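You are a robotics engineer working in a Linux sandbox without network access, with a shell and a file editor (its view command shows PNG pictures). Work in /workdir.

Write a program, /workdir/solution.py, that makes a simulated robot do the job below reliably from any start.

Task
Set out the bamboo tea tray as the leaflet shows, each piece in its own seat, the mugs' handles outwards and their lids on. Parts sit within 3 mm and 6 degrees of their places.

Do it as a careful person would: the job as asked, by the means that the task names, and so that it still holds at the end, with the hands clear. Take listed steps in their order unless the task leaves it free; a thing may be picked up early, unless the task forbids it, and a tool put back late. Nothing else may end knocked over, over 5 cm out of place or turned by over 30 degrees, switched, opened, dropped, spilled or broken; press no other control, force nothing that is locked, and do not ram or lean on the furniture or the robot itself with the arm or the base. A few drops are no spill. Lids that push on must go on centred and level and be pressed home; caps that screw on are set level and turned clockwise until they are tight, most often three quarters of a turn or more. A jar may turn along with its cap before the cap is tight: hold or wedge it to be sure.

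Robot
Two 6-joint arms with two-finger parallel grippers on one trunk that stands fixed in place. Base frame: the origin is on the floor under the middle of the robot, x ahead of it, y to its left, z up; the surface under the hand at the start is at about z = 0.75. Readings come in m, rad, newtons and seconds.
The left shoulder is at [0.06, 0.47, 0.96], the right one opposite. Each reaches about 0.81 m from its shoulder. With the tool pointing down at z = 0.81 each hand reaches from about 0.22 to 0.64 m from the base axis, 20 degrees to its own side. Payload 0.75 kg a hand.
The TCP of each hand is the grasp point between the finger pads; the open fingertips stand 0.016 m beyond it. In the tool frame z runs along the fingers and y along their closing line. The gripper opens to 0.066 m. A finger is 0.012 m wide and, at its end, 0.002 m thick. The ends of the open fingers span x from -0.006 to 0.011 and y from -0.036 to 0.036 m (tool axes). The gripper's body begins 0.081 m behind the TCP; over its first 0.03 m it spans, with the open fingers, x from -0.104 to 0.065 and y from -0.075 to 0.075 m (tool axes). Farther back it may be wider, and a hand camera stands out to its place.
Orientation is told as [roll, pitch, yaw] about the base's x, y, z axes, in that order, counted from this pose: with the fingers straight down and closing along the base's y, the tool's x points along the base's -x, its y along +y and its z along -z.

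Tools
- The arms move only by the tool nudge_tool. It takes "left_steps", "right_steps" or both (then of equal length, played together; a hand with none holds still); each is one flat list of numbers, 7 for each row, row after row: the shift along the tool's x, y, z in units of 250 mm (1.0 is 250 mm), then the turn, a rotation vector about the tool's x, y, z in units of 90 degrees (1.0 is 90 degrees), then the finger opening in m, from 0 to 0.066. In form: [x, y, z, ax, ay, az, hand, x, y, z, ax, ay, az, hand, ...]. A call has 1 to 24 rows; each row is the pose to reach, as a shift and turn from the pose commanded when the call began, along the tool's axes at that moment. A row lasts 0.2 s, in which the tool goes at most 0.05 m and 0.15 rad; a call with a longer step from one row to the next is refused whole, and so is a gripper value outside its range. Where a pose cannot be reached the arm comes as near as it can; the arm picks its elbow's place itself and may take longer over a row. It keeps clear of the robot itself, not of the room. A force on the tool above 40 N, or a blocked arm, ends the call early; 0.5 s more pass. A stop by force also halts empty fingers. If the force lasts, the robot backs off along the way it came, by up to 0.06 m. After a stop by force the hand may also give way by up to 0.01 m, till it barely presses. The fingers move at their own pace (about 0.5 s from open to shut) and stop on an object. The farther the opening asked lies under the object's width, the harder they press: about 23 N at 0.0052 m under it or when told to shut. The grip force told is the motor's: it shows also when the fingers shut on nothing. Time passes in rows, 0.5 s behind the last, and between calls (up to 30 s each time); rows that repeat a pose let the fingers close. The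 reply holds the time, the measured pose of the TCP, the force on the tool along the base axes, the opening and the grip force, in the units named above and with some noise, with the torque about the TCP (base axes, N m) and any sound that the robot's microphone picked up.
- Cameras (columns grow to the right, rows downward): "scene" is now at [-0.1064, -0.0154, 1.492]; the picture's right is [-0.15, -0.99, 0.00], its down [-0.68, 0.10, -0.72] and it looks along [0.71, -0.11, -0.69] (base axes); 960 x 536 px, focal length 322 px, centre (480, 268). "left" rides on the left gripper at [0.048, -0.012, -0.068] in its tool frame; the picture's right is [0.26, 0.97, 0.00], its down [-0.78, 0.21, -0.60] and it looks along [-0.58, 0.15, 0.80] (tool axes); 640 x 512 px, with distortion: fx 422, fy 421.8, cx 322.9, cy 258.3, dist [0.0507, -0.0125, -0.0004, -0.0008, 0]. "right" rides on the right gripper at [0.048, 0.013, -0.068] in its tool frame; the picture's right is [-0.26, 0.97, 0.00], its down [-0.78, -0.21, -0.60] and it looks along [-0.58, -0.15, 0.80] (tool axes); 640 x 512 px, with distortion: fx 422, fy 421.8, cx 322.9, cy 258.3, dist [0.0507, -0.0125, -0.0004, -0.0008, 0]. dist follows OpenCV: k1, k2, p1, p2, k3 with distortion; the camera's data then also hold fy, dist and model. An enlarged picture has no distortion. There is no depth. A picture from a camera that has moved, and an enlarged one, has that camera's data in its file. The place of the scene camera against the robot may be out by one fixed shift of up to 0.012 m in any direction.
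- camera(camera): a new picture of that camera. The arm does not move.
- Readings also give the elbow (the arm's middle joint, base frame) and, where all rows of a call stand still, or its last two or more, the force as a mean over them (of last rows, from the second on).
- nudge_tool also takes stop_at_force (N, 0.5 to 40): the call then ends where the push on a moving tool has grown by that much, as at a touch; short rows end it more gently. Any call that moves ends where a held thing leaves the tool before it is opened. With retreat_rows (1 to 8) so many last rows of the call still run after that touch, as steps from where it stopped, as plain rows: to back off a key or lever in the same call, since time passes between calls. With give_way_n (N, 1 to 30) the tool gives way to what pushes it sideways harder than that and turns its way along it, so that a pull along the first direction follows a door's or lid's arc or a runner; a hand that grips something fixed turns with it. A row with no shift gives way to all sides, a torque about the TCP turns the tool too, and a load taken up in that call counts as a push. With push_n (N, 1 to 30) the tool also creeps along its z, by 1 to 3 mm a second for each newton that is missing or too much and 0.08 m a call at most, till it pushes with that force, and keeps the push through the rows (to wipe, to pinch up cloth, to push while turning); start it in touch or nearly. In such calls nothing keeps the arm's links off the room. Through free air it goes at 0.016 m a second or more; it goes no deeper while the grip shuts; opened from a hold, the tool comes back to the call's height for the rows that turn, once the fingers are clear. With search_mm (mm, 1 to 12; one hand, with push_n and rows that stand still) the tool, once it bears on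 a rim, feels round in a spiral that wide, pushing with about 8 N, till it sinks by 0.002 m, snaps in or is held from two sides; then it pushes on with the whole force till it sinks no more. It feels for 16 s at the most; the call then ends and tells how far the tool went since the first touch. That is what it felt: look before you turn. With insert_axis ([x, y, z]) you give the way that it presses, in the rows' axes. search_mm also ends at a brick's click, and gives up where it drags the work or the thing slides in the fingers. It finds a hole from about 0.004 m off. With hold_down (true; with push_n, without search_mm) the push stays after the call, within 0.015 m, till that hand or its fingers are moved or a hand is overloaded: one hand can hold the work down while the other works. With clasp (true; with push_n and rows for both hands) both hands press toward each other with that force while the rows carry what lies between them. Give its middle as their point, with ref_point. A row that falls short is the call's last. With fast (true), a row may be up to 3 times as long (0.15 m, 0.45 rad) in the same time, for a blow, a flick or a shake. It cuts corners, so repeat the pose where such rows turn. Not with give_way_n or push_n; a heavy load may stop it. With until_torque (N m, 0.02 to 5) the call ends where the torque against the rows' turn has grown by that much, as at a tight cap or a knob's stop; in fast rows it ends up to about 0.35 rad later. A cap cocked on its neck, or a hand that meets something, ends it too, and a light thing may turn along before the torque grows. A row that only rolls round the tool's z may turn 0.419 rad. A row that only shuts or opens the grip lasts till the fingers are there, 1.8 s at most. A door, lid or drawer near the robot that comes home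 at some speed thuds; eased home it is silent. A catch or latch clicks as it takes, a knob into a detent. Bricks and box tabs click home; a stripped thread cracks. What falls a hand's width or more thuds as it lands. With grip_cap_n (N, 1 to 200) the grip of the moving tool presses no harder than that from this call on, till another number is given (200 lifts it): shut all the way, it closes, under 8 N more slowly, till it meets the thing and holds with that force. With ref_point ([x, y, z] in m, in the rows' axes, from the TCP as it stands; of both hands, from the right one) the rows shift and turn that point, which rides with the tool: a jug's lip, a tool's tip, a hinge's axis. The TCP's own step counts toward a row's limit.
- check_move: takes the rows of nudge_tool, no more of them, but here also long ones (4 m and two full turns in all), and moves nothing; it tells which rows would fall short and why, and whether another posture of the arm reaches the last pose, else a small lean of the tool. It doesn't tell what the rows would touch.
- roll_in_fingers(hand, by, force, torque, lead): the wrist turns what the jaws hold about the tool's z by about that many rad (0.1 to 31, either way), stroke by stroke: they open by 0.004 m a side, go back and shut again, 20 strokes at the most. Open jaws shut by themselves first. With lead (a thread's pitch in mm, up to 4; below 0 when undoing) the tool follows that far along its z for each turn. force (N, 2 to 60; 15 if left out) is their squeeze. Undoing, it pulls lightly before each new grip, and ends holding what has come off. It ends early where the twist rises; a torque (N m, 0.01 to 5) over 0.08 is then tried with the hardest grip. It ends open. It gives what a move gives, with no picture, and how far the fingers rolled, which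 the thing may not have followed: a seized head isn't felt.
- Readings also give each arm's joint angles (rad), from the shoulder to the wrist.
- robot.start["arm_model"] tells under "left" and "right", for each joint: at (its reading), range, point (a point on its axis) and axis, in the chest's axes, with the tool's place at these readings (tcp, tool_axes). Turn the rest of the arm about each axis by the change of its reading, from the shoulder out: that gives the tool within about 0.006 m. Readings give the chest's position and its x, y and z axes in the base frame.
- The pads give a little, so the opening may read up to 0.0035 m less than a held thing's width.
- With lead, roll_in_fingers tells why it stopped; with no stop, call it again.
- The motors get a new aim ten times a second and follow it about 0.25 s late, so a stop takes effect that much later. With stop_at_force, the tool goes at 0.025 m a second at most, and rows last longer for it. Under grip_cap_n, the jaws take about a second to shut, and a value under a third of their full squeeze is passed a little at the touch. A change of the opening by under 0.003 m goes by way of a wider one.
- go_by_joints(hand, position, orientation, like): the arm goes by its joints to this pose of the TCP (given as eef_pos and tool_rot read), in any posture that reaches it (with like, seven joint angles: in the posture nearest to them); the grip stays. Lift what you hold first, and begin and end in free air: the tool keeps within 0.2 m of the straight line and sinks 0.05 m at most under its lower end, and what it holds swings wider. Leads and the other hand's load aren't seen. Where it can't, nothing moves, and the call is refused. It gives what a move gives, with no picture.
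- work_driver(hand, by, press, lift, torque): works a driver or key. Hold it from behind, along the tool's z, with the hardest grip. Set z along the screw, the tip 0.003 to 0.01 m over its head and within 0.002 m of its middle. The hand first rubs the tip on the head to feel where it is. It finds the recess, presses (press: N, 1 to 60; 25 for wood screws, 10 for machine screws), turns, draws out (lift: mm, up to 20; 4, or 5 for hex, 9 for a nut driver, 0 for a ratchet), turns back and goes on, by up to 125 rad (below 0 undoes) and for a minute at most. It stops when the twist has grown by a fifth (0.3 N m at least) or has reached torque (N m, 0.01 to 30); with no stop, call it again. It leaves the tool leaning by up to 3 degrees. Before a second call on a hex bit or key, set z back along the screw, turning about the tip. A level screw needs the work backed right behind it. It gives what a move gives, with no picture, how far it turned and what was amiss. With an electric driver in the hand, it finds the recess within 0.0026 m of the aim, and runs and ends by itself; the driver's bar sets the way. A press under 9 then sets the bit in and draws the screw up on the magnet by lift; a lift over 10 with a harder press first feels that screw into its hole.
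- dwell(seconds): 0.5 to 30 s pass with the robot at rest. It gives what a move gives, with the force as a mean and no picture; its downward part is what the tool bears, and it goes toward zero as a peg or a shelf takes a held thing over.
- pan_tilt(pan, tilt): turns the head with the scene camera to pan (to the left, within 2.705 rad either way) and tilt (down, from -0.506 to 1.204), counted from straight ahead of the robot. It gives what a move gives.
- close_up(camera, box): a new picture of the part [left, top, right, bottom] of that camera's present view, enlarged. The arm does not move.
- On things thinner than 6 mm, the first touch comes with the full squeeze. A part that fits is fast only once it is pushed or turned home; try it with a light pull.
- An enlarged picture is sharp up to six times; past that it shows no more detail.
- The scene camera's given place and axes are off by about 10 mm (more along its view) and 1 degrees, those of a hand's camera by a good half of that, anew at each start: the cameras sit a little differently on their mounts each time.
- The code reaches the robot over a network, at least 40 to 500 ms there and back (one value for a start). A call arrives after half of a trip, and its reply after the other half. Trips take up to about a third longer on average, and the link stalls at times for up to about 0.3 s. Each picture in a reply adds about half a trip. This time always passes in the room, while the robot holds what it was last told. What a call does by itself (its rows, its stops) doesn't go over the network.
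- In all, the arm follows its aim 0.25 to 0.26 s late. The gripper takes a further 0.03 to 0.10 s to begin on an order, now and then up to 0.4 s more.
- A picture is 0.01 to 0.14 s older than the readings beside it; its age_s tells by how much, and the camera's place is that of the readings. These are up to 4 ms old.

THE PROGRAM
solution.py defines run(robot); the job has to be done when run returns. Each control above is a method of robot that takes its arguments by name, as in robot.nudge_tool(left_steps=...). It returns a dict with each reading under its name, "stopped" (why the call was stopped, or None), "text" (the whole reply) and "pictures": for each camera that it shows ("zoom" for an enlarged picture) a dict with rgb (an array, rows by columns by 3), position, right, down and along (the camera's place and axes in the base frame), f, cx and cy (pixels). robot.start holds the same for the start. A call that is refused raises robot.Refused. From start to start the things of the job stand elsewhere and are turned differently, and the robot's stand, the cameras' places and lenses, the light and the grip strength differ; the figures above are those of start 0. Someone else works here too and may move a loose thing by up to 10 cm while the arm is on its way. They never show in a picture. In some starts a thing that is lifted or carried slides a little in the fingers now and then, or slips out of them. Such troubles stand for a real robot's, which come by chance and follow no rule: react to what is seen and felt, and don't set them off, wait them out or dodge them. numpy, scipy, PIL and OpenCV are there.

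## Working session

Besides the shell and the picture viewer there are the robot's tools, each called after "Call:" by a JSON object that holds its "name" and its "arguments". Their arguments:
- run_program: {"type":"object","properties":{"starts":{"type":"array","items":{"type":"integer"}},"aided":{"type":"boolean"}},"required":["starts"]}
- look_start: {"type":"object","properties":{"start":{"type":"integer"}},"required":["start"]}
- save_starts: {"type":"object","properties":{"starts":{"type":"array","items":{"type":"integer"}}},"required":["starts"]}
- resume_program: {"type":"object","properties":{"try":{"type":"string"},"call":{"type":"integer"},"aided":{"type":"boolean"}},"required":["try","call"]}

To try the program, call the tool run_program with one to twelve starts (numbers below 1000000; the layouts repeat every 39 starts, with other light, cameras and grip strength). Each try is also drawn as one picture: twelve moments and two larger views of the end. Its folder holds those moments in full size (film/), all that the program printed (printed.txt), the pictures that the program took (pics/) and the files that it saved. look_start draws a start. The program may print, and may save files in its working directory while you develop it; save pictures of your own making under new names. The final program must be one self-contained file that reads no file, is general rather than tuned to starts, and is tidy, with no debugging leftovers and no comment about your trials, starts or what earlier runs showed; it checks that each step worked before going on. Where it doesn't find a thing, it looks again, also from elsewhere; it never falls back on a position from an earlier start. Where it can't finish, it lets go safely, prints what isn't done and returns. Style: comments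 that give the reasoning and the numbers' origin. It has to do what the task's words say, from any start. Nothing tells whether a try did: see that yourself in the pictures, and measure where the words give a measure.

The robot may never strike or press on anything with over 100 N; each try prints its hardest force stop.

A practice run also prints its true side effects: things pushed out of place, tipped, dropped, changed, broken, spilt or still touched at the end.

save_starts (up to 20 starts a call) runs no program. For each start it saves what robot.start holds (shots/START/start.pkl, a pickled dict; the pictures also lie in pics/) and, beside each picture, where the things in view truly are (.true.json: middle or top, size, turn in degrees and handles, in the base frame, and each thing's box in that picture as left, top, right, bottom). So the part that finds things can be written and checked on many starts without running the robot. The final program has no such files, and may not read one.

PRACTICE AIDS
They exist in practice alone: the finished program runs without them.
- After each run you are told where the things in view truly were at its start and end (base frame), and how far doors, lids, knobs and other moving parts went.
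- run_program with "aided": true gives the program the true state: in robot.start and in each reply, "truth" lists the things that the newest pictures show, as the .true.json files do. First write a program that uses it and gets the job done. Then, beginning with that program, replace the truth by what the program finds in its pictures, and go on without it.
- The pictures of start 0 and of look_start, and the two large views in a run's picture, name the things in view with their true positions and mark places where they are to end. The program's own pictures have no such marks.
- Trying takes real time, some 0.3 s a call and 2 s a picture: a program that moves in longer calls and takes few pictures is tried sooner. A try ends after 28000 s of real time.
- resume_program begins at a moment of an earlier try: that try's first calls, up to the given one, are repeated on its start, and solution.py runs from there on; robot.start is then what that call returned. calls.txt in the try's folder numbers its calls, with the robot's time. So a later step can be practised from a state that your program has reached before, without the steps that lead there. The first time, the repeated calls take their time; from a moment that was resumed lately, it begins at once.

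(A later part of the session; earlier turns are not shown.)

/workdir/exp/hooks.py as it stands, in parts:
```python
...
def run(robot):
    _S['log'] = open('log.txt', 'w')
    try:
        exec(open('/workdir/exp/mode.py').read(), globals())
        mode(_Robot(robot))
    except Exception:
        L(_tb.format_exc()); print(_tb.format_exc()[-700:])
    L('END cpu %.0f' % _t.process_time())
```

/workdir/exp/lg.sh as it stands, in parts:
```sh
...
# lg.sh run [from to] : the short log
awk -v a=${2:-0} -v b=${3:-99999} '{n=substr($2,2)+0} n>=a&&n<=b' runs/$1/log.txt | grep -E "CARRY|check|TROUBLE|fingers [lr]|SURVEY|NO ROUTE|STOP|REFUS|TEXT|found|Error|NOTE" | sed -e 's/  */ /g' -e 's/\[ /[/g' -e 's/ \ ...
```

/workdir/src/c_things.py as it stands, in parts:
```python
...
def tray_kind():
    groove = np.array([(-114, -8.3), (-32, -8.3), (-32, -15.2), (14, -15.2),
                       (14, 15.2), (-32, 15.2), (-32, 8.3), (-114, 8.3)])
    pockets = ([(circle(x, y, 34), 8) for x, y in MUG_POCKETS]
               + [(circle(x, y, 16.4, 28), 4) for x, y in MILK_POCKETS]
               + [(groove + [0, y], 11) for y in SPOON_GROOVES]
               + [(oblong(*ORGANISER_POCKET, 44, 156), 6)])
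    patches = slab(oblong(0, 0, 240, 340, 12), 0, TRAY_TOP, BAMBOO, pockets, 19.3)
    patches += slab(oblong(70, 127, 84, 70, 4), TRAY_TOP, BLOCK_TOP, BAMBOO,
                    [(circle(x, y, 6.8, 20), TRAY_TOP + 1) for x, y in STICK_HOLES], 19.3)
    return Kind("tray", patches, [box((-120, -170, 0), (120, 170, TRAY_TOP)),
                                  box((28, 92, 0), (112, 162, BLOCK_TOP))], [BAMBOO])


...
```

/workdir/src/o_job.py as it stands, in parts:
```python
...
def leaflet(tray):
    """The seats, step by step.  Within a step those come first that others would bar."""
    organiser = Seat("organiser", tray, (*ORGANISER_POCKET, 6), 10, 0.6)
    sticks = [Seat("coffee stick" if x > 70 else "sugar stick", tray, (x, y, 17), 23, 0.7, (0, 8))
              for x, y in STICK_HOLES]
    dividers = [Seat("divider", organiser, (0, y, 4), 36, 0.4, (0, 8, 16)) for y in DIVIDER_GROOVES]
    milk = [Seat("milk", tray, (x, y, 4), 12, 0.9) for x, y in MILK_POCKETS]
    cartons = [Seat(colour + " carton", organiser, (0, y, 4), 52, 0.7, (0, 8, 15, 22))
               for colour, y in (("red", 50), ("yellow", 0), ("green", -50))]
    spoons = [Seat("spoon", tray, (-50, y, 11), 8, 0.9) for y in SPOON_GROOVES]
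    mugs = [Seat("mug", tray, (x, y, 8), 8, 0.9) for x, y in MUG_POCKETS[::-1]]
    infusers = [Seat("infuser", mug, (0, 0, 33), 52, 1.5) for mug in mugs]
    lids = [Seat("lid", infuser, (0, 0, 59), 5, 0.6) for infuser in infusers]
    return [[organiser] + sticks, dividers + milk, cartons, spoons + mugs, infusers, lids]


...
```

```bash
_wrap(Arm, 'move', after=_after_move); _wrap(Arm, 'settle', after=_after_settle)
_wrap(Arm, 'set_fingers', after=lambda a, r, o: L('   fingers %s asked %.1f read %.1f' % (a.side[0], o * 1e3, a.width * 1e3)))
_wrap(Eyes, 'check', after=_after_check); _wrap(Eyes, 'survey', after=_after_survey)
_wrap(Eyes, 'glance', after=lambda s, r: L('  glance' if r else 'NOTE glance', r, [t.name for t in s.scene.things() if t.misses], 'cpu %.1f' % _S['dt']))
_wrap(Carry, 'run', before=_before_carry)
_wrap(Job, 'next_route', after=lambda s, r, seats: L('plan cpu %.1f' % _S['dt'], 'NO ROUTE %s' % [x.kind.name for x in seats] if not r else ''))
_wrap(Job, 'recover', before=lambda s: L('RECOVER'))
_wrap(Job, 'review', after=_after_review)
_wrap(Job, 'begin', after=lambda s, r: _dump(s.scene, 'calibrated.pkl'))
_wrap(Moves, 'hunt', before=lambda s, w: L('NOTE hunt', [p.name for p in w if not p.known]))
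_wrap(Job, '__init__', after=lambda s, *a: _S.update(job=s))
for _n in ('pick', 'pass_over', 'put_down'): _wrap(Carry, _n, before=lambda s, leg, n=_n: _before_leg(s, leg, n))
'''+s[b:]
s=s.replace('''        except Trouble as e:
            if not getattr(e, 'seen', 0): L('TROUBLE in', name, e); e.seen = 1''','''        except (Trouble, Rethink) as e:
            if not getattr(e, 'seen', 0): L('TROUBLE in' if isinstance(e, Trouble) else 'NOTE rethink in', name, e); e.seen = 1''')
s=s.replace('''            _S['calls'] += 1
''','''            _S['calls'] += 1
            if _S['t'] > _S.get('limit', 1e9) or os.path.exists('/workdir/STOP'): raise SystemError('time limit')
''')
open('/workdir/exp/hooks.py','w').write(s)
open('/workdir/exp/mode.py','w').write('''def mode(robot):
    _S['limit'] = 2400
    _run(robot)
''')
s=open('/workdir/exp/t_plan.py').read()
s=s.replace("sc.clutter,sc.open_ground=(np.kron(x,np.ones((3,3),x.dtype)) for x in (d['clutter'],d['ground']))","sc.clutter,sc.suspected,sc.open_ground=(np.kron(x,np.ones((3,3),x.dtype)) for x in (d['clutter'],d.get('suspected',d['clutter']),d['ground']))")
s=s.replace("h=Terrain(sc).heights[125","h=Terrain(sc).levels[:,0].reshape(Terrain.SHAPE)[125")
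open('/workdir/exp/t_plan.py','w').write(s)
EOF
./build.sh dev && python3 -m pyflakes solution.py 2>/dev/null | head; cat exp/dev.py; cat exp/t_chart.py
```

```text
2894 solution.py
import json,pickle,glob,os,sys,time
def src(*names):
    for n in names: exec(compile(open('/workdir/src/'+n+'.py').read(),n,'exec'),globals())
def load(f):
    import cv2,numpy as np
    f=f[:-4] if f.endswith('.png') else f
    d=json.load(open(f+'.json')); d={k:np.array(v) if isinstance(v,list) else v for k,v in d.items()}; d['rgb']=cv2.imread(f+'.png')[...,::-1].copy(); return d
def draw(view,targets,bodies,k=1,gain=1.6,crop=None,spacing=3):
    im=(255*np.clip(view.rgb/255*gain,0,1)**0.8).astype(np.uint8)[...,::-1].copy()
    im=cv2.resize(im,None,fx=k,fy=k,interpolation=cv2.INTER_CUBIC if k>1 else cv2.INTER_AREA); P=[]
    for t in targets:
        e=Edges(view,t,[b for b in bodies if b is not t],spacing,1500)
        if len(e):
            e.search(np.zeros((len(e),2)),3); off,w=e.matches(np.zeros(len(e)),1.0); P.append(e.pixels)
            for p,ww in zip((e.pixels+0.5)*k-0.5,w): cv2.circle(im,(int(round(p[0])),int(round(p[1]))),0 if k<2 else 1,(0,255,0) if ww>0.35 else (255,0,255),-1)
    if crop and P:
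        P=np.vstack(P); a=np.maximum((P.min(0)-crop)*k,0).astype(int); b=((P.max(0)+crop)*k).astype(int); im=im[a[1]:b[1],a[0]:b[0]]
    return im
TRUE_NAME={'bamboo':'tray','infuser mug':'mug','tea infuser':'infuser','lid':'lid','spoon':'spoon','organiser':'organiser','divider':'divider','milk':'milk','breakfast':'red carton','masala':'yellow carton','mint':'green carton','sugar':'sugar stick','coffee':'coffee stick'}
def true_name(n):
    for k,v in TRUE_NAME.items():
        if k in n: return v
def compare(thing,truth):
    c=[t for t in truth if true_name(t['name'])==thing.name]
    if not c: return None
    t=min(c,key=lambda t:np.linalg.norm(np.array(t['centre'])-thing.middle)); return (thing.middle-t['centre'])*1e3,t
def sheet(out,ims,W=1700):
    rows=[[]]
    for i in ims:
        if sum(j.shape[1] for j in rows[-1])+i.shape[1]>W and rows[-1]: rows.append([])
        rows[-1].append(i)
    R=[]
    for r in rows:
        h=max(i.shape[0] for i in r); R.append(np.hstack([np.pad(i,((0,h-i.shape[0]),(0,2),(0,0))) for i in r]))
    w=max(r.shape[1] for r in R)
    cv2.imwrite(out,np.vstack([np.pad(r,((0,2),(0,w-r.shape[1]),(0,0))) for r in R]))
exec(open('/workdir/exp/dev.py').read(),globals()); src('a_geom','c_mesh','c_things','d_view','e_kin','f_belief','g_search','h_scene','i_arm','j_grips','k_route','l_job')
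cv2.setNumThreads(1); ims=[]
for run in sys.argv[1:]:
    d='/workdir/runs/'+run+'/pics/'
    sc=Scene(); p=load(d+'005_scene'); sc.camera.put(told_pose(p),spreads(1.2*DEG,[8*MM,8*MM,12*MM]))
    v=View(p,sc.camera); sp=next(Search(v,sc).spots(sc.tray.kind,1)); sc.home=v.on_level(sp[1],0.766)
    views=[View(load(d+'%03d_zoom'%k),sc.camera) for k in (6,7,8)]
    sc.search(views[:1],sc.boards[:1]); sc.home=sc.tray.pose[:3,3].copy(); sc.search(views,sc.boards[1:])
    for w in views: sc.observe(w)
    sc.search(views,sc.pieces); t=time.time(); sc.chart(v); T=Terrain(sc); print(time.time()-t)
    h=cv2.applyColorMap(np.clip((T.heights-0.75)/0.2*255,0,255).astype(np.uint8),cv2.COLORMAP_JET); h[sc.open_ground&(T.heights<0.751)]=(90,90,90)
    ims.append(h[::-1,::-1][:450].copy())
    rng=np.random.default_rng(0); steps=leaflet(sc.tray)
    for seat in steps[0][:2]+steps[3]:
        for pc in sc.pieces:
            if pc.known and pc.kind is seat.kind:
                t=time.time(); l=Route(sc,pc,seat,rng).first_leg(); print(pc.name,seat.place,l and (l.side,round(l.cost,1),l.seated,bool(l.taker)),'%.1fs'%(time.time()-t))
sheet('/workdir/tmp/a.png',ims,1900)
```

Call:
{"name": "run_program", "arguments": {"starts": [2,3,6,10], "aided": true}}

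```text
start 2: the program ran to its end; ended at 2408 s after 1332 calls; force stops 0; side effects: none; picture: runs/013_start2/film.png
truly, at the start (base frame, m): bamboo tea tray middle [0.44, -0.045, 0.77], turned -90.0 degrees; infuser mug middle [0.552, 0.428, 0.793], turned -165.0 degrees; tea infuser middle [0.436, 0.192, 0.79], turned 170.0 degrees; wooden mug lid middle [0.274, 0.374, 0.772], turned 15.0 degrees; tray spoon middle [0.355, 0.272, 0.771], turned -90.0 degrees; infuser mug middle [0.548, 0.192, 0.801], turned 90.0 degrees; tea infuser middle [0.419, 0.434, 0.782], turned -5.0 degrees; wooden mug lid middle [0.325, 0.196, 0.772], turned -90.0 degrees; tray spoon middle [0.548, 0.339, 0.764], turned 98.0 degrees; tea organiser middle [0.54, -0.362, 0.778], turned -90.0 degrees; divider middle [0.385, -0.272, 0.784], turned -90.0 degrees; milk portion middle [0.238, -0.105, 0.763], turned 81.0 degrees; divider middle [0.385, -0.322, 0.784], turned -90.0 degrees; milk portion middle [0.294, -0.54, 0.763], turned -146.0 degrees; breakfast tea carton middle [0.465, -0.362, 0.79], turned -90.0 degrees; masala tea carton middle [0.465, -0.44, 0.79], turned -90.0 degrees
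truly, at the end (base frame, m): bamboo tea tray middle [0.438, -0.048, 0.77], turned -90.0 degrees; infuser mug middle [0.552, 0.428, 0.793], turned -165.0 degrees; tea infuser middle [0.436, 0.192, 0.79], turned 170.0 degrees; wooden mug lid middle [0.274, 0.374, 0.772], turned 15.0 degrees; tray spoon middle [0.355, 0.272, 0.771], turned -90.0 degrees; infuser mug middle [0.548, 0.192, 0.801], turned 90.0 degrees; tea infuser middle [0.419, 0.434, 0.782], turned -5.0 degrees; wooden mug lid middle [0.325, 0.196, 0.772], turned -90.0 degrees; tray spoon middle [0.548, 0.339, 0.764], turned 98.0 degrees; tea organiser middle [0.512, -0.051, 0.776], turned 90.0 degrees; divider middle [0.268, -0.037, 0.752], turned -92.0 degrees; milk portion middle [0.471, -0.176, 0.769], turned 155.0 degrees; divider middle [0.618, -0.334, 0.752], turned 71.0 degrees; milk portion middle [0.621, -0.319, 0.767], turned 37.0 degrees; breakfast tea carton middle [0.465, -0.362, 0.79], turned -90.0 degrees; masala tea carton middle [0.465, -0.44, 0.79], turned -90.0 degrees
^^^^^^^^^^^^^^^^^^^^^
  File "solution.py", line 2809, in g
    try: r = f(self, *a, **k)
             ~^^^^^^^^^^^^^^^
  File "solution.py", line 1812, in move
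    self.play(aims + aims[-1:] + [self.aim_for(path[-1], np.zeros(6))])
    ~~~~~~~~~^^^^^^^^^^^^^^^^^^^^^^^^^^^^^^^^^^^^^^^^^^^^^^^^^^^^^^^^^^
  File "solution.py", line 1777, in play
    reply = self.robot.nudge_tool(**{self.side + "_steps": numbers}, **options)
  File "solution.py", line 2794, in g
    if _S['t'] > _S.get('limit', 1e9) or os.path.exists('/workdir/STOP'): raise SystemError('time limit')
                                                                          ^^^^^^^^^^^^^^^^^^^^^^^^^^^^^^^
SystemError: time limit

start 3: the program ran to its end; ended at 2403 s after 1326 calls; force stops 0; side effects: none; picture: runs/013_start3/film.png
truly, at the start (base frame, m): bamboo tea tray middle [0.49, -0.095, 0.77], turned -90.0 degrees; infuser mug middle [0.621, 0.321, 0.801], turned 75.0 degrees; tea infuser middle [0.484, 0.404, 0.782], turned 86.0 degrees; wooden mug lid middle [0.3, 0.329, 0.769], turned 13.0 degrees; tray spoon middle [0.305, 0.065, 0.756], turned -159.0 degrees; infuser mug middle [0.596, 0.146, 0.801], turned 0.0 degrees; tea infuser middle [0.358, 0.184, 0.79], turned 79.0 degrees; wooden mug lid middle [0.405, 0.286, 0.772], turned -68.0 degrees; tray spoon middle [0.5, 0.26, 0.768], turned -176.0 degrees; tea organiser middle [0.59, -0.412, 0.778], turned -90.0 degrees; divider middle [0.435, -0.322, 0.784], turned -90.0 degrees; milk portion middle [0.341, -0.592, 0.763], turned -120.0 degrees; divider middle [0.435, -0.372, 0.784], turned -90.0 degrees; milk portion middle [0.435, -0.5, 0.771], turned -90.0 degrees; breakfast tea carton middle [0.666, -0.185, 0.782], turned 56.0 degrees; masala tea carton middle [0.515, -0.49, 0.79], turned -90.0 degrees
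truly, at the end (base frame, m): bamboo tea tray middle [0.495, -0.092, 0.77], turned -89.0 degrees; infuser mug middle [0.621, 0.321, 0.801], turned 75.0 degrees; tea infuser middle [0.484, 0.404, 0.782], turned 86.0 degrees; wooden mug lid middle [0.3, 0.329, 0.769], turned 13.0 degrees; tray spoon middle [0.305, 0.065, 0.756], turned -159.0 degrees; infuser mug middle [0.596, 0.146, 0.801], turned 0.0 degrees; tea infuser middle [0.358, 0.184, 0.79], turned 79.0 degrees; wooden mug lid middle [0.405, 0.286, 0.772], turned -68.0 degrees; tray spoon middle [0.5, 0.26, 0.768], turned -176.0 degrees; tea organiser middle [0.571, -0.095, 0.776], turned 91.0 degrees; divider middle [0.57, -0.07, 0.786], turned 91.0 degrees; milk portion middle [0.337, -0.103, 0.763], turned -79.0 degrees; divider middle [0.572, -0.12, 0.786], turned 92.0 degrees; milk portion middle [0.435, -0.5, 0.771], turned -90.0 degrees; breakfast tea carton middle [0.666, -0.185, 0.782], turned 56.0 degrees; masala tea carton middle [0.515, -0.49, 0.79], turned -90.0 degrees
^^^^^^^^^^^^^^^^^^^^^
  File "solution.py", line 2809, in g
    try: r = f(self, *a, **k)
             ~^^^^^^^^^^^^^^^
  File "solution.py", line 1812, in move
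    self.play(aims + aims[-1:] + [self.aim_for(path[-1], np.zeros(6))])
    ~~~~~~~~~^^^^^^^^^^^^^^^^^^^^^^^^^^^^^^^^^^^^^^^^^^^^^^^^^^^^^^^^^^
  File "solution.py", line 1777, in play
    reply = self.robot.nudge_tool(**{self.side + "_steps": numbers}, **options)
  File "solution.py", line 2794, in g
    if _S['t'] > _S.get('limit', 1e9) or os.path.exists('/workdir/STOP'): raise SystemError('time limit')
                                                                          ^^^^^^^^^^^^^^^^^^^^^^^^^^^^^^^
SystemError: time limit

start 6: the program ran to its end; ended at 2403 s after 1245 calls; force stops 0; side effects: tt milk1 is still touched; picture: runs/013_start6/film.png
truly, at the start (base frame, m): bamboo tea tray middle [0.49, 0.105, 0.77], turned -90.0 degrees; infuser mug middle [0.549, 0.452, 0.801], turned -97.0 degrees; tea infuser middle [0.556, 0.584, 0.782], turned -179.0 degrees; wooden mug lid middle [0.322, 0.502, 0.772], turned -128.0 degrees; tray spoon middle [0.465, 0.539, 0.761], turned -173.0 degrees; infuser mug middle [0.596, 0.346, 0.801], turned 0.0 degrees; tea infuser middle [0.477, 0.346, 0.79], turned -90.0 degrees; wooden mug lid middle [0.316, 0.16, 0.764], turned -7.0 degrees; tray spoon middle [0.681, 0.362, 0.756], turned -175.0 degrees; tea organiser middle [0.59, -0.212, 0.778], turned -90.0 degrees; divider middle [0.435, -0.122, 0.784], turned -90.0 degrees; milk portion middle [0.325, -0.395, 0.763], turned -94.0 degrees; divider middle [0.435, -0.172, 0.784], turned -90.0 degrees; milk portion middle [0.435, -0.3, 0.771], turned -90.0 degrees; breakfast tea carton middle [0.515, -0.212, 0.79], turned -90.0 degrees; masala tea carton middle [0.515, -0.29, 0.79], turned -90.0 degrees
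truly, at the end (base frame, m): bamboo tea tray middle [0.484, 0.102, 0.77], turned -92.0 degrees; infuser mug middle [0.549, 0.452, 0.801], turned -97.0 degrees; tea infuser middle [0.556, 0.584, 0.782], turned -179.0 degrees; wooden mug lid middle [0.322, 0.502, 0.772], turned -128.0 degrees; tray spoon middle [0.465, 0.539, 0.761], turned -173.0 degrees; infuser mug middle [0.596, 0.346, 0.801], turned 0.0 degrees; tea infuser middle [0.477, 0.346, 0.79], turned -90.0 degrees; wooden mug lid middle [0.316, 0.16, 0.764], turned -7.0 degrees; tray spoon middle [0.681, 0.362, 0.756], turned -175.0 degrees; tea organiser middle [0.559, 0.096, 0.776], turned 88.0 degrees; divider middle [0.624, 0.104, 0.776], turned -88.0 degrees; milk portion middle [0.571, -0.029, 0.769], turned 113.0 degrees; divider middle [0.643, 0.16, 0.752], turned 89.0 degrees; milk portion middle [0.512, -0.028, 0.772], turned 72.0 degrees; breakfast tea carton middle [0.515, -0.212, 0.79], turned -90.0 degrees; masala tea carton middle [0.515, -0.29, 0.79], turned -90.0 degrees
~~~^^^^^^^^^^^^^^^^^^
  File "solution.py", line 2809, in g
    try: r = f(self, *a, **k)
             ~^^^^^^^^^^^^^^^
  File "solution.py", line 1812, in move
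    self.play(aims + aims[-1:] + [self.aim_for(path[-1], np.zeros(6))])
    ~~~~~~~~~^^^^^^^^^^^^^^^^^^^^^^^^^^^^^^^^^^^^^^^^^^^^^^^^^^^^^^^^^^
  File "solution.py", line 1777, in play
    reply = self.robot.nudge_tool(**{self.side + "_steps": numbers}, **options)
  File "solution.py", line 2794, in g
    if _S['t'] > _S.get('limit', 1e9) or os.path.exists('/workdir/STOP'): raise SystemError('time limit')
                                                                          ^^^^^^^^^^^^^^^^^^^^^^^^^^^^^^^
SystemError: time limit

start 10: the program ran to its end; ended at 2403 s after 1211 calls; force stops 1, the hardest at 40 N; side effects: tt milk0 is still touched; picture: runs/013_start10/film.png
truly, at the start (base frame, m): bamboo tea tray middle [0.44, 0.105, 0.77], turned -90.0 degrees; infuser mug middle [0.546, 0.498, 0.801], turned 0.0 degrees; tea infuser middle [0.429, 0.535, 0.79], turned -105.0 degrees; wooden mug lid middle [0.325, 0.498, 0.772], turned -90.0 degrees; tray spoon middle [0.311, 0.326, 0.763], turned -79.0 degrees; infuser mug middle [0.62, 0.331, 0.799], turned -172.0 degrees; tea infuser middle [0.472, 0.331, 0.79], turned 87.0 degrees; wooden mug lid middle [0.553, 0.603, 0.764], turned -72.0 degrees; tray spoon middle [0.263, 0.5, 0.761], turned -4.0 degrees; tea organiser middle [0.54, -0.212, 0.778], turned -90.0 degrees; divider middle [0.385, -0.122, 0.784], turned -90.0 degrees; milk portion middle [0.259, 0.024, 0.763], turned -137.0 degrees; divider middle [0.385, -0.172, 0.784], turned -90.0 degrees; milk portion middle [0.303, -0.376, 0.763], turned 167.0 degrees; breakfast tea carton middle [0.465, -0.212, 0.79], turned -90.0 degrees; masala tea carton middle [0.465, -0.29, 0.79], turned -90.0 degrees
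truly, at the end (base frame, m): bamboo tea tray middle [0.441, 0.111, 0.77], turned -89.0 degrees; infuser mug middle [0.546, 0.498, 0.801], turned 0.0 degrees; tea infuser middle [0.429, 0.535, 0.79], turned -105.0 degrees; wooden mug lid middle [0.325, 0.498, 0.772], turned -90.0 degrees; tray spoon middle [0.311, 0.326, 0.763], turned -79.0 degrees; infuser mug middle [0.62, 0.331, 0.799], turned -172.0 degrees; tea infuser middle [0.472, 0.331, 0.79], turned 87.0 degrees; wooden mug lid middle [0.553, 0.603, 0.764], turned -72.0 degrees; tray spoon middle [0.263, 0.5, 0.761], turned -4.0 degrees; tea organiser middle [0.515, 0.108, 0.776], turned 91.0 degrees; divider middle [0.515, 0.133, 0.786], turned -89.0 degrees; milk portion middle [0.533, -0.015, 0.775], turned -106.0 degrees; divider middle [0.6, 0.118, 0.752], turned 92.0 degrees; milk portion middle [0.613, -0.096, 0.763], turned -12.0 degrees; breakfast tea carton middle [0.465, -0.212, 0.79], turned -90.0 degrees; masala tea carton middle [0.465, -0.29, 0.79], turned -90.0 degrees
~~~^^^^^^^^^^^^^^^^^^
  File "solution.py", line 2809, in g
    try: r = f(self, *a, **k)
             ~^^^^^^^^^^^^^^^
  File "solution.py", line 1812, in move
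    self.play(aims + aims[-1:] + [self.aim_for(path[-1], np.zeros(6))])
    ~~~~~~~~~^^^^^^^^^^^^^^^^^^^^^^^^^^^^^^^^^^^^^^^^^^^^^^^^^^^^^^^^^^
  File "solution.py", line 1777, in play
    reply = self.robot.nudge_tool(**{self.side + "_steps": numbers}, **options)
  File "solution.py", line 2794, in g
    if _S['t'] > _S.get('limit', 1e9) or os.path.exists('/workdir/STOP'): raise SystemError('time limit')
                                                                          ^^^^^^^^^^^^^^^^^^^^^^^^^^^^^^^
SystemError: time limit
```

```bash
cd /workdir && sed -i 's/print(_tb.format_exc()\[-700:\])/print(_tb.format_exc().splitlines()[-1])/' exp/hooks.py && cat > exp/sum.sh <<'EOF'
#!/bin/sh
# sum.sh run : one line for each carry, with the count of settles (pecks) and the troubles
awk '/CARRY|SEATED|TROUBLE|NO ROUTE|NOTE|STOPPED|REFUSED|SURVEY|END|Error/ {if(n) printf "   (%d pecks)\n", n; n=0; print} /settled/ {n++}' runs/$1/log.txt | grep -v "SEATED\|SURVEY missing \[\]\|NOTE fingers True" | sed -e 's/  */ /g' -e 's/\[ /[/g' -e 's/ \]/]/g' -e 's/\.[0-9]\([] ]\)/\1/g' -e 's/\.\([] ]\)/\1/g' -e 's/ seat \[[^]]*\]//' -e 's/pad\[[^]]*\] //g' | cut -c1-${W:-130}
EOF
chmod +x exp/sum.sh; exp/sum.sh 013_start3
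```

```text
 79 c32 CARRY organiser [580 -412 777] tilt 0 right cost 0 w42 lean 20>20 seat drop 0 cpu 27
 (3 pecks)
 161 c71 CARRY coffee stick [344 -486 801] tilt 0 right cost 0 w12 lean 40>40 seat drop 0 cpu 44
 (2 pecks)
 239 c108 CARRY coffee stick [584 13 809] tilt 5 left cost 1 w12 lean 43>40 seat drop 0 cpu 51
 263 c116 NOTE rethink in pick 
 263 c116 CARRY coffee stick [345 -386 800] tilt 0 right cost 1 w12 lean 60>60 seat drop 0 cpu 53
 (25 pecks)
 540 c293 TROUBLE in put_down the coffee stick does not go into its seat
 561 c304 CARRY coffee stick [505 44 832] tilt 1 left cost 0 w12 lean 29>30 seat drop 0 cpu 75
 575 c307 NOTE rethink in pick 
 575 c307 CARRY coffee stick [553 48 832] tilt 3 left cost 0 w12 lean 27>30 seat drop 0 cpu 77
 591 c313 NOTE rethink in pick 
 591 c313 CARRY coffee stick [542 47 797] tilt 88 left cost 1 w12 lean 32>60 seat drop 0 cpu 80
 613 c321 TROUBLE in pick the coffee stick is not where it was
 626 c330 CARRY coffee stick [542 48 796] tilt 90 left cost 1 w12 lean 30>60 seat drop 0 cpu 89
 637 c334 TROUBLE in pick the coffee stick is not where it was
 655 c343 CARRY coffee stick [505 44 832] tilt 1 left cost 0 w12 lean 29>30 seat drop 0 cpu 101
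 670 c347 NOTE rethink in pick 
 670 c347 CARRY coffee stick [542 48 795] tilt 92 left cost 1 w12 lean 22>70 seat drop 0 cpu 104
 689 c353 NOTE rethink in pick 
 689 c353 CARRY coffee stick [540 49 803] tilt 72 left cost 2 w12 lean 39>70 seat drop 0 cpu 108
 726 c368 NOTE rethink in put_down 
 726 c368 NOTE new leg left cost 1 w11 lean 70>53 seat drop 0
 (25 pecks)
 983 c540 TROUBLE in put_down the coffee stick does not go into its seat
1006 c553 CARRY sugar stick [345 -436 800] tilt 0 right cost 0 w12 lean 30>30 seat drop 0 cpu 131
 (1 pecks)
1065 c582 TROUBLE in put_down the sugar stick is not in the right hand as thought
1094 c596 CARRY sugar stick [337 76 792] tilt 0 left cost 0 w12 lean 30>30 seat drop 0 cpu 139
 (1 pecks)
1154 c626 CARRY sugar stick [345 -336 800] tilt 0 right cost 1 w12 lean 40>40 seat drop 8 cpu 145
 (4 pecks)
1246 c675 CARRY divider [423 -321 798] tilt 5 right cost 0 w4 lean 15>19 seat drop 0 cpu 153
1266 c682 NOTE rethink in pick 
1266 c682 CARRY divider [426 -321 781] tilt 1 right cost 0 w4 lean 20>19 seat drop 0 cpu 158
 (3 pecks)
1346 c729 CARRY divider [425 -372 783] tilt 1 right cost 0 w4 lean 21>20 seat drop 0 cpu 166
 (3 pecks)
1436 c778 CARRY milk [329 -591 764] tilt 1 right cost 0 w39 lean 10>10 seat drop 0 cpu 172
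 (25 pecks)
1682 c936 TROUBLE in put_down the milk does not go into its seat
1710 c951 CARRY organiser [563 -99 772] tilt 0 right cost 1 w42 lean 20>20 seat drop 0 cpu 189
1723 c955 TROUBLE in pick the organiser is not where it was
1748 c964 CARRY organiser [552 -97 783] tilt 1 right cost 1 w42 lean 20>20 seat drop 0 cpu 204
1761 c968 TROUBLE in pick the organiser is not where it was
1786 c977 CARRY organiser [550 -97 785] tilt 1 right cost 1 w4 lean 19>20 seat drop 0 cpu 220
1801 c982 NOTE rethink in pick 
1801 c982 CARRY organiser [560 -99 777] tilt 2 right cost 1 w42 lean 20>20 seat drop 0 cpu 228
1819 c986 NOTE rethink in pick 
1819 c986 CARRY milk [425 -500 771] tilt 1 right cost 0 w39 lean 10>10 seat drop 0 cpu 246
1847 c990 NOTE rethink in pick 
1847 c990 CARRY milk [430 -500 773] tilt 32 right cost 0 w39 lean 3>30 seat drop 0 cpu 252
1858 c993 NOTE rethink in pick 
1858 c993 CARRY milk [662 -324 762] tilt 0 right cost 0 w39 lean 20>20 seat drop 0 cpu 254
 (25 pecks)
2109 c1148 TROUBLE in put_down the milk does not go into its seat
2139 c1162 CARRY milk [322 -209 762] tilt 0 right cost 0 w39 lean 20>20 seat drop 0 cpu 294
 (25 pecks)
2377 c1318 TROUBLE in put_down the milk does not go into its seat
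 if _S['t'] > _S.get('limit', 1e9) or os.path.exists('/workdir/STOP'): raise SystemError('time limit')
SystemError: time limit
2403 c1327 END cpu 313
```

```bash
cd /workdir && cat > exp/ck.sh <<'EOF'
#!/bin/sh
# ck.sh run from to [pattern] : compact raw log
awk -v a=$2 -v b=$3 '{n=substr($2,2)+0} n>=a&&n<=b' runs/$1/log.txt | grep -E "${4:-check|settled|TROUBLE|NOTE|CARRY|fingers|found|STOP}" | sed -e 's/  */ /g' -e 's/\[ /[/g' -e 's/ \]/]/g' -e 's/^ *[0-9.]* //' -e 's/ check [a-z ]* \([TF]\)[a-z]*/ \1/' -e 's/settled [a-z ]*/S /' -e 's/inhand /h/' -e 's/toseat /s/' -e 's/est-true /e/' | cut -c1-${W:-150}
EOF
chmod +x exp/ck.sh; exp/ck.sh 013_start3 116 165; exp/ck.sh 013_start3 778 822
```

```text
c116 NOTE rethink in pick 
c116 CARRY coffee stick [345.5 -386.5 800.7] tilt 0 seat [95. 146. 17.] right cost 1.7 w12 pad[0. 0.3 72.9] lean 60>60 seat drop 0 cpu 53
c125 T 0.80 
c127 fingers r asked 0.0 read 10.5
c132 T 0.90 h[-0.3 3.1 -0.4 0.2 0. -0.2] s[-0.3 3. -0. -2.5 -1. 47.2] 
c135 T 0.92 h[-0.4 4.5 -0.8 0.1 0.1 -0.5] s[-0.1 1.5 0. -2.2 -0.8 24.8] 
c137 S [-0.1 0.1 0. -0.1 -0.3 26.5]
c139 T 0.94 h[-0.6 5.9 -1. -0. 0.2 -0.5] s[-0.4 1. 0. -0.8 -0.4 21.6] 
c141 T 0.92 h[-0.6 6.7 -1.1 -0.1 0.3 -0.6] s[0.1 0.8 0. -0.9 0.2 22.7] 
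c144 S [0.1 0. 0. -0.4 1.2 24.4]
c146 T 0.97 h[-0.7 7.1 -1.2 -0.2 0.3 -0.7] s[0.1 0.4 -0. -0.6 1.4 21.4] 
c148 T 0.94 h[-0.9 7.3 -1.5 -0.2 0.3 -0.6] s[0.3 0.2 -0. 0.4 0.5 23.] 
c148 S [0.3 0.2 -0. 0.4 0.5 23.]
c150 T 0.93 h[-1. 7.7 -1.8 -0.3 0.4 -0.8] s[0.1 0.2 0. 0.4 1.3 21.4] 
c153 T 0.80 h[-0.8 7.7 -1.4 -0.2 0.2 -0.3] s[-0.5 -0.1 0. 0.4 -0.8 21.3] 
c155 S [-0. -0. 0. 0.4 -0.2 22.8]
c157 T 0.95 h[-0.9 8.1 -1.6 -0.3 0.2 -0.1] s[0.1 -0.2 -0. 0.6 1.2 21.5] 
c159 T 0.94 h[-1. 8.4 -1.7 -0.4 0.3 -0.1] s[-0. 0.3 0. -1.2 -0.2 24.5] 
c162 S [0.2 -0.1 0. 0.8 0.7 25.7]
c164 T 0.93 h[-1. 8.6 -1.8 -0.5 0.3 -0.2] s[0. -0.2 0. -0.2 1.6 21.3] 
c778 T 0.83 s[-0.3 0.2 0.1 0.1 0.4 -1.] e[-7.6 -0.2 -1.] tilt 0/0
c778 CARRY milk [329.6 -591.1 764.5] tilt 1 seat [90. -128. 4.] right cost 0.4 w39 pad[0. 0.7 21.8] lean 10>10 seat drop 0 cpu 172
c785 T 1.00 e[-11.3 0.8 1.4] tilt 1/0
c787 fingers r asked 0.0 read 36.8
c793 T 0.88 h[-0.5 -0.3 -0.1 -0. -0.4 -0.4] s[0.4 -0.5 -0. 1.5 2.3 33.4] e[-7.8 -0.2 0.5] tilt 1/1
c796 T 0.96 h[-0.4 -0.2 -0.1 0. -0.3 -0.5] s[-0.1 -0.1 -0. 1.1 -0.4 15.1] e[-8.1 -0.8 0.2] tilt 0/0
c798 S [0. -0.2 -0. 0.7 -0.2 15.1]
c800 T 0.90 h[-0.3 1.3 -0.1 -0.4 -0.3 -0.3] s[-0.2 1.4 0. -1.2 -0.9 8.4] e[-8.7 -0.1 0.5] tilt 1/0
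c802 T 0.91 h[-0.3 1.8 -0. -0.6 -0.3 -0.2] s[-0.1 0.4 0. 0.5 0.5 2.5] e[-8.3 -0.8 0.6] tilt 0/1
c804 T 0.92 h[-0.2 1.9 -0. -0.6 -0.3 -0.2] s[-0. 0.2 0. 0.6 0.5 3.7] e[-8.2 -0.8 0.7] tilt 0/1
c807 S [-0.1 0.1 -0. -0.3 0.3 4.]
c809 T 0.91 h[-0.2 2.2 -0. -0.7 -0.2 -0.2] s[0. 0.2 0. 0.7 0.4 3.7] e[-8.1 -0.9 0.8] tilt 0/1
c811 T 0.93 h[-0.2 2.2 -0. -0.7 -0.3 -0.1] s[-0.2 -0.1 -0. 0.4 -0.4 5.5] e[-8.3 -0.6 0.6] tilt 0/1
c811 S [-0.2 -0.1 -0. 0.4 -0.4 5.5]
c813 T 0.90 h[-0.2 2.2 -0. -0.7 -0.3 -0.1] s[-0.1 -0.1 0. 0.7 0. 3.] e[-8.1 -0.3 0.1] tilt 0/1
c816 T 0.85 h[-0.3 1.9 -0. -0.6 -0.3 -0.2] s[-0.1 -0.2 0. 0.6 -0.6 3.9] e[-8.3 -0.9 -0.1] tilt 0/1
c818 S [-0. -0. -0. -0. 0.2 6.5]
c820 T 0.91 h[-0.3 2.3 -0. -0.7 -0.3 -0.1] s[-0.1 0.2 -0. 0.7 -0.3 2.7] e[-8. -0.7 0.7] tilt 0/1
c822 T 0.93 h[-0.2 2.4 -0. -0.7 -0.3 -0.1] s[-0. 0.1 0. -0.2 -0.5 4.6] e[-7.9 -0.9 0.6] tilt 0/1
c822 S [-0. 0.1 0. -0.2 -0.5 4.6]
```

```bash
cd /workdir && sed -i 's/(circle(x, y, 16.4, 28), 4)/(circle(x, y, 16.4, 28), 6)/' src/c_things.py && sed -i 's/Seat("milk", tray, (x, y, 4), 12, 0.9)/Seat("milk", tray, (x, y, 6), 10, 0.9)/' src/o_job.py && grep -E "see" runs/013_start3/log.txt | awk '{n=substr($2,2)+0} n>=131&&n<=153' | cut -c1-170; python3 exp/ov.py 013_start3 1.5 0 139 153
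```

```text
 301.8 c131   see 131_right cofsti:0.90 lefmat:0.82 mug:0.90
 301.8 c132   see 132_zoom lefmat:0.67 tra:0.85 mug:0.96 spo:0.79 redcar:0.98 mug:0.99
 307.4 c134   see 134_right cofsti:0.92 mug:0.88
 307.4 c135   see 135_zoom tra:0.82 lefmat:0.73 mug:0.97 spo:0.79 redcar:0.97 mug:0.99
 314.5 c139   see 139_right cofsti:0.94 mug:0.89
 317.5 c141   see 141_right cofsti:0.92 mug:0.89
 325.9 c146   see 146_right cofsti:0.97 mug:0.90
 328.5 c148   see 148_right cofsti:0.94 mug:0.90
 331.3 c150   see 150_right cofsti:0.93 mug:0.89
 334.1 c152   see 152_right cofsti:0.91 mug:0.90
 334.1 c153   see 153_zoom lefmat:0.73 org:0.89 mug:0.96 spo:0.79 cofsti:0.80 redcar:0.97 mug:1.00
```

View /workdir/tmp/a.png

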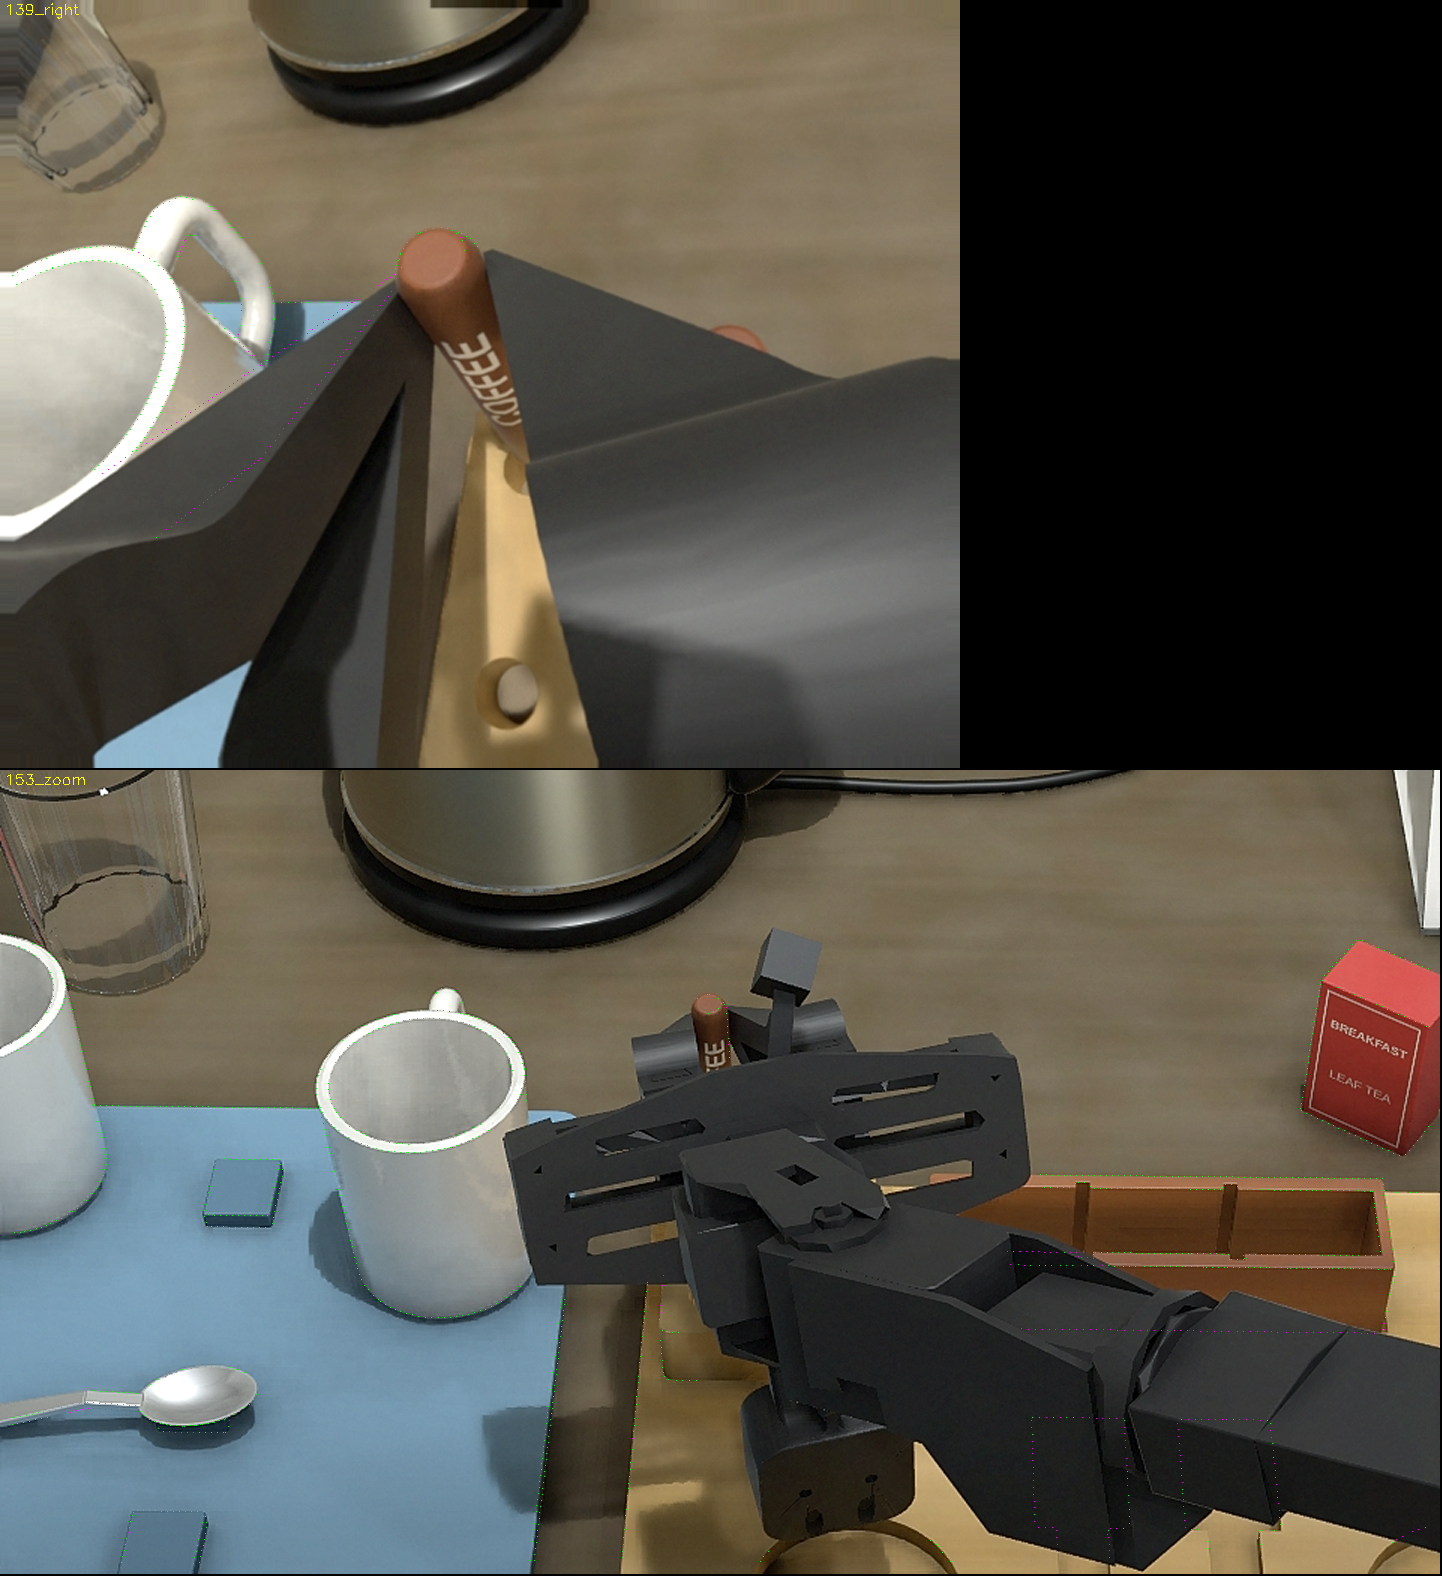

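```bash
cd /workdir && for s in 2 10; do echo == $s; W=105 exp/sum.sh 013_start$s | grep -v "milk\|^ if\|Error" | head -48; done
```

```text
== 2
 71 c31 CARRY organiser [538 -356 777] tilt 0 right cost 0 w42 lean 20>20 seat drop 0 cpu 20
 (7 pecks)
 231 c109 CARRY coffee stick [303 -432 801] tilt 0 right cost 0 w12 lean 40>40 seat drop 0 cpu 36
 (4 pecks)
 330 c160 TROUBLE in put_down the coffee stick is not in the right hand as thought
 360 c174 CARRY coffee stick [569 35 793] tilt 16 left cost 0 w12 lean 27>20 seat drop 0 cpu 52
 378 c179 NOTE rethink in pick 
 378 c179 CARRY coffee stick [606 40 769] tilt 54 left cost 0 w12 lean 36>20 seat drop 0 cpu 58
 389 c182 NOTE rethink in pick 
 389 c182 CARRY coffee stick [302 -333 800] tilt 0 right cost 0 w12 lean 40>40 seat drop 0 cpu 61
 438 c204 TROUBLE in put_down the coffee stick is not in the right hand as thought
 469 c218 CARRY coffee stick [574 -4 792] tilt 1 left cost 0 w12 lean 41>40 seat drop 0 cpu 70
 (1 pecks)
 538 c250 CARRY coffee stick [603 40 769] tilt 82 right cost 2 w12 lean 41>50 seat drop 8 cpu 76
 558 c257 TROUBLE in pick the coffee stick is not where it was
 577 c266 CARRY coffee stick [570 35 792] tilt 16 left cost 0 w12 lean 30>20 seat drop 0 cpu 87
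 597 c271 NOTE rethink in pick 
 597 c271 CARRY sugar stick [303 -383 800] tilt 0 right cost 0 w12 lean 30>30 seat drop 0 cpu 92
 (4 pecks)
 706 c334 CARRY sugar stick [302 -283 800] tilt 0 right cost 1 w12 lean 40>40 seat drop 8 cpu 100
 (3 pecks)
 793 c384 plan cpu 0 NO ROUTE ['coffee stick']
 808 c393 NOTE hunt []
 808 c393 plan cpu 1 NO ROUTE ['coffee stick']
 808 c397 NOTE hunt []
 808 c397 CARRY divider [382 -317 782] tilt 2 right cost 0 w4 lean 21>20 seat drop 0 cpu 116
 852 c414 TROUBLE in put_down the divider is not in the right hand as thought
 884 c429 SURVEY missing ['divider'] cpu 9
 884 c429 CARRY divider [381 -267 783] tilt 2 right cost 0 w4 lean 22>20 seat drop 0 cpu 128
 924 c444 TROUBLE in put_down the divider is not in the right hand as thought
 951 c458 CARRY divider [625 -303 767] tilt 86 right cost 2 w4 lean 48>50 seat drop 0 cpu 141
 971 c462 NOTE rethink in pick 
 (25 pecks)
 (25 pecks)
1549 c821 NOTE rethink in pick 
 (25 pecks)
 (25 pecks)
 (25 pecks)
2407 c1333 END cpu 261
== 10
 5 c9 SURVEY missing ['divider'] cpu 15
 81 c32 CARRY organiser [527 -215 778] tilt 0 right cost 4 w42 lean 40>40 seat drop 0 cpu 24
 111 c42 TROUBLE in pick the right hand missed the organiser
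 126 c51 SURVEY missing ['divider'] cpu 10
 126 c51 CARRY organiser [547 -203 777] tilt 0 right cost 3 w42 lean 34>40 seat drop 0 cpu 44
 178 c66 NOTE rethink in put_down 
 178 c66 NOTE new leg right cost 4 w42 lean 40>40 HAND left cost 0 w42 lean 34>40 seat drop 0
 (11 pecks)
 349 c168 CARRY coffee stick [293 -190 801] tilt 0 left cost 0 w12 lean 40>40 seat drop 0 cpu 69
 (4 pecks)
 448 c219 CARRY coffee stick [293 -290 800] tilt 0 right cost 5 w12 lean 50>40 HAND left cost 0 w12 lean 
 539 c258 NOTE refind_held coffee stick False
 545 c261 NOTE refind_held coffee stick False
 (1 pecks)
 556 c267 NOTE refind_held coffee stick False
 562 c270 NOTE refind_held coffee stick False
 567 c273 NOTE refind_held coffee stick False
 (1 pecks)
 577 c279 NOTE refind_held coffee stick False
 583 c282 NOTE refind_held coffee stick False
 (1 pecks)
 593 c288 NOTE refind_held coffee stick False
 598 c291 NOTE refind_held coffee stick False
 603 c294 NOTE refind_held coffee stick False
 (1 pecks)
 613 c300 NOTE refind_held coffee stick False
 620 c305 CARRY sugar stick [293 -140 800] tilt 0 left cost 0 w12 lean 20>20 seat drop 0 cpu 105
 (1 pecks)
 694 c338 CARRY sugar stick [293 -240 800] tilt 0 left cost 1 w12 lean 50>50 seat drop 0 cpu 113
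 (1 pecks)
 754 c367 CARRY divider [373 -125 784] tilt 1 right cost 5 w4 lean 31>40 HAND left cost 0 w4 lean 30>40 s
 844 c406 NOTE rethink in put_down 
 844 c406 NOTE new leg left cost 0 w3 lean 40>42 seat drop 0
 (11 pecks)
1023 c499 NOTE refind_held divider True
 (2 pecks)
1096 c525 CARRY organiser [498 88 786] tilt 4 left cost 0 w42 lean 4>0 seat drop 0 cpu 144
 (4 pecks)
1184 c567 NOTE refind_held organiser False
 (5 pecks)
1255 c606 NOTE refind_held organiser False
1266 c611 CARRY divider [469 81 801] tilt 4 left cost 0 w4 lean 4>0 seat drop 0 cpu 179
1275 c615 TROUBLE in pick the divider is not where it was
1293 c623 SURVEY missing ['divider'] cpu 8
1293 c623 CARRY divider [374 -175 783] tilt 1 right cost 5 w4 lean 31>40 HAND left cost 0 w4 lean 30>40 s
 (25 pecks)
1739 c852 NOTE refind_held divider False
1739 c853 TROUBLE in put_down the divider does not go into its seat
```

```bash
cd /workdir && P="see|check|TROUBLE|fingers"; W=110 exp/ck.sh 013_start2 154 160 "$P"; W=110 exp/ck.sh 013_start2 196 204 "$P"; W=110 exp/ck.sh 013_start2 406 414 "$P"; python3 exp/ov.py 013_start2 1 470x330 159 160 203 204 413 414 443 444
```

```text
c154 see 154_zoom tra:0.79 org:0.67 lefmat:0.78 mug:0.94 inf:0.82 cofsti:0.60
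c154 T 0.60 h[0.7 5.7 0.6 -0.1 0.1 -0.] s[0.6 -0.1 -0. -1.5 -0.6 28.6] 
c159 see 159_right mug:0.94 lefmat:0.79
c160 see 160_zoom tra:0.76 org:0.72 lefmat:0.77 mug:0.95 inf:0.83
c160 F 0.60 h[0.7 5.7 0.6 -0.1 0.1 -0.] s[0.5 -0.6 -0. 2.8 1.3 19.6] 
c160 TROUBLE in put_down the coffee stick is not in the right hand as thought
c200 see 200_right mug:0.93 lefmat:0.86 cofsti:0.39!
c201 see 201_zoom tra:0.77 org:0.76 lefmat:0.76 mug:0.94 inf:0.81 cofsti:0.93
c201 T 0.93 h[-0.3 -1.7 -0.2 0.5 -0. -1.7] s[0.2 -0.9 0. 0.2 2.3 33.] 
c203 see 203_right mug:0.83 lefmat:0.85 cofsti:0.61
c204 see 204_zoom tra:0.78 org:0.74 lefmat:0.78 mug:0.95 inf:0.83 spo:1.00
c204 F 0.93 h[-0.3 -1.7 -0.2 0.5 -0. -1.7] s[-0.7 0.6 0. -0.9 -0.3 16.5] 
c204 TROUBLE in put_down the coffee stick is not in the right hand as thought
c408 fingers r asked 0.0 read 2.6
c413 see 413_right tra:0.92 cofsti:0.64 cofsti:0.73
c414 see 414_zoom tra:0.87 org:0.77 mug:0.99 sugsti:0.87 sugsti:0.86 cofsti:0.75 cofsti:0.72 lefmat:0.54 inf:0
c414 F 0.89 h[0. -0.3 0. -1. 0. -1.5] s[-0.2 -0.1 0.1 0.3 -0.2 56.4] e[-4.7 6. 0.4] tilt 0/2
c414 TROUBLE in put_down the divider is not in the right hand as thought
```

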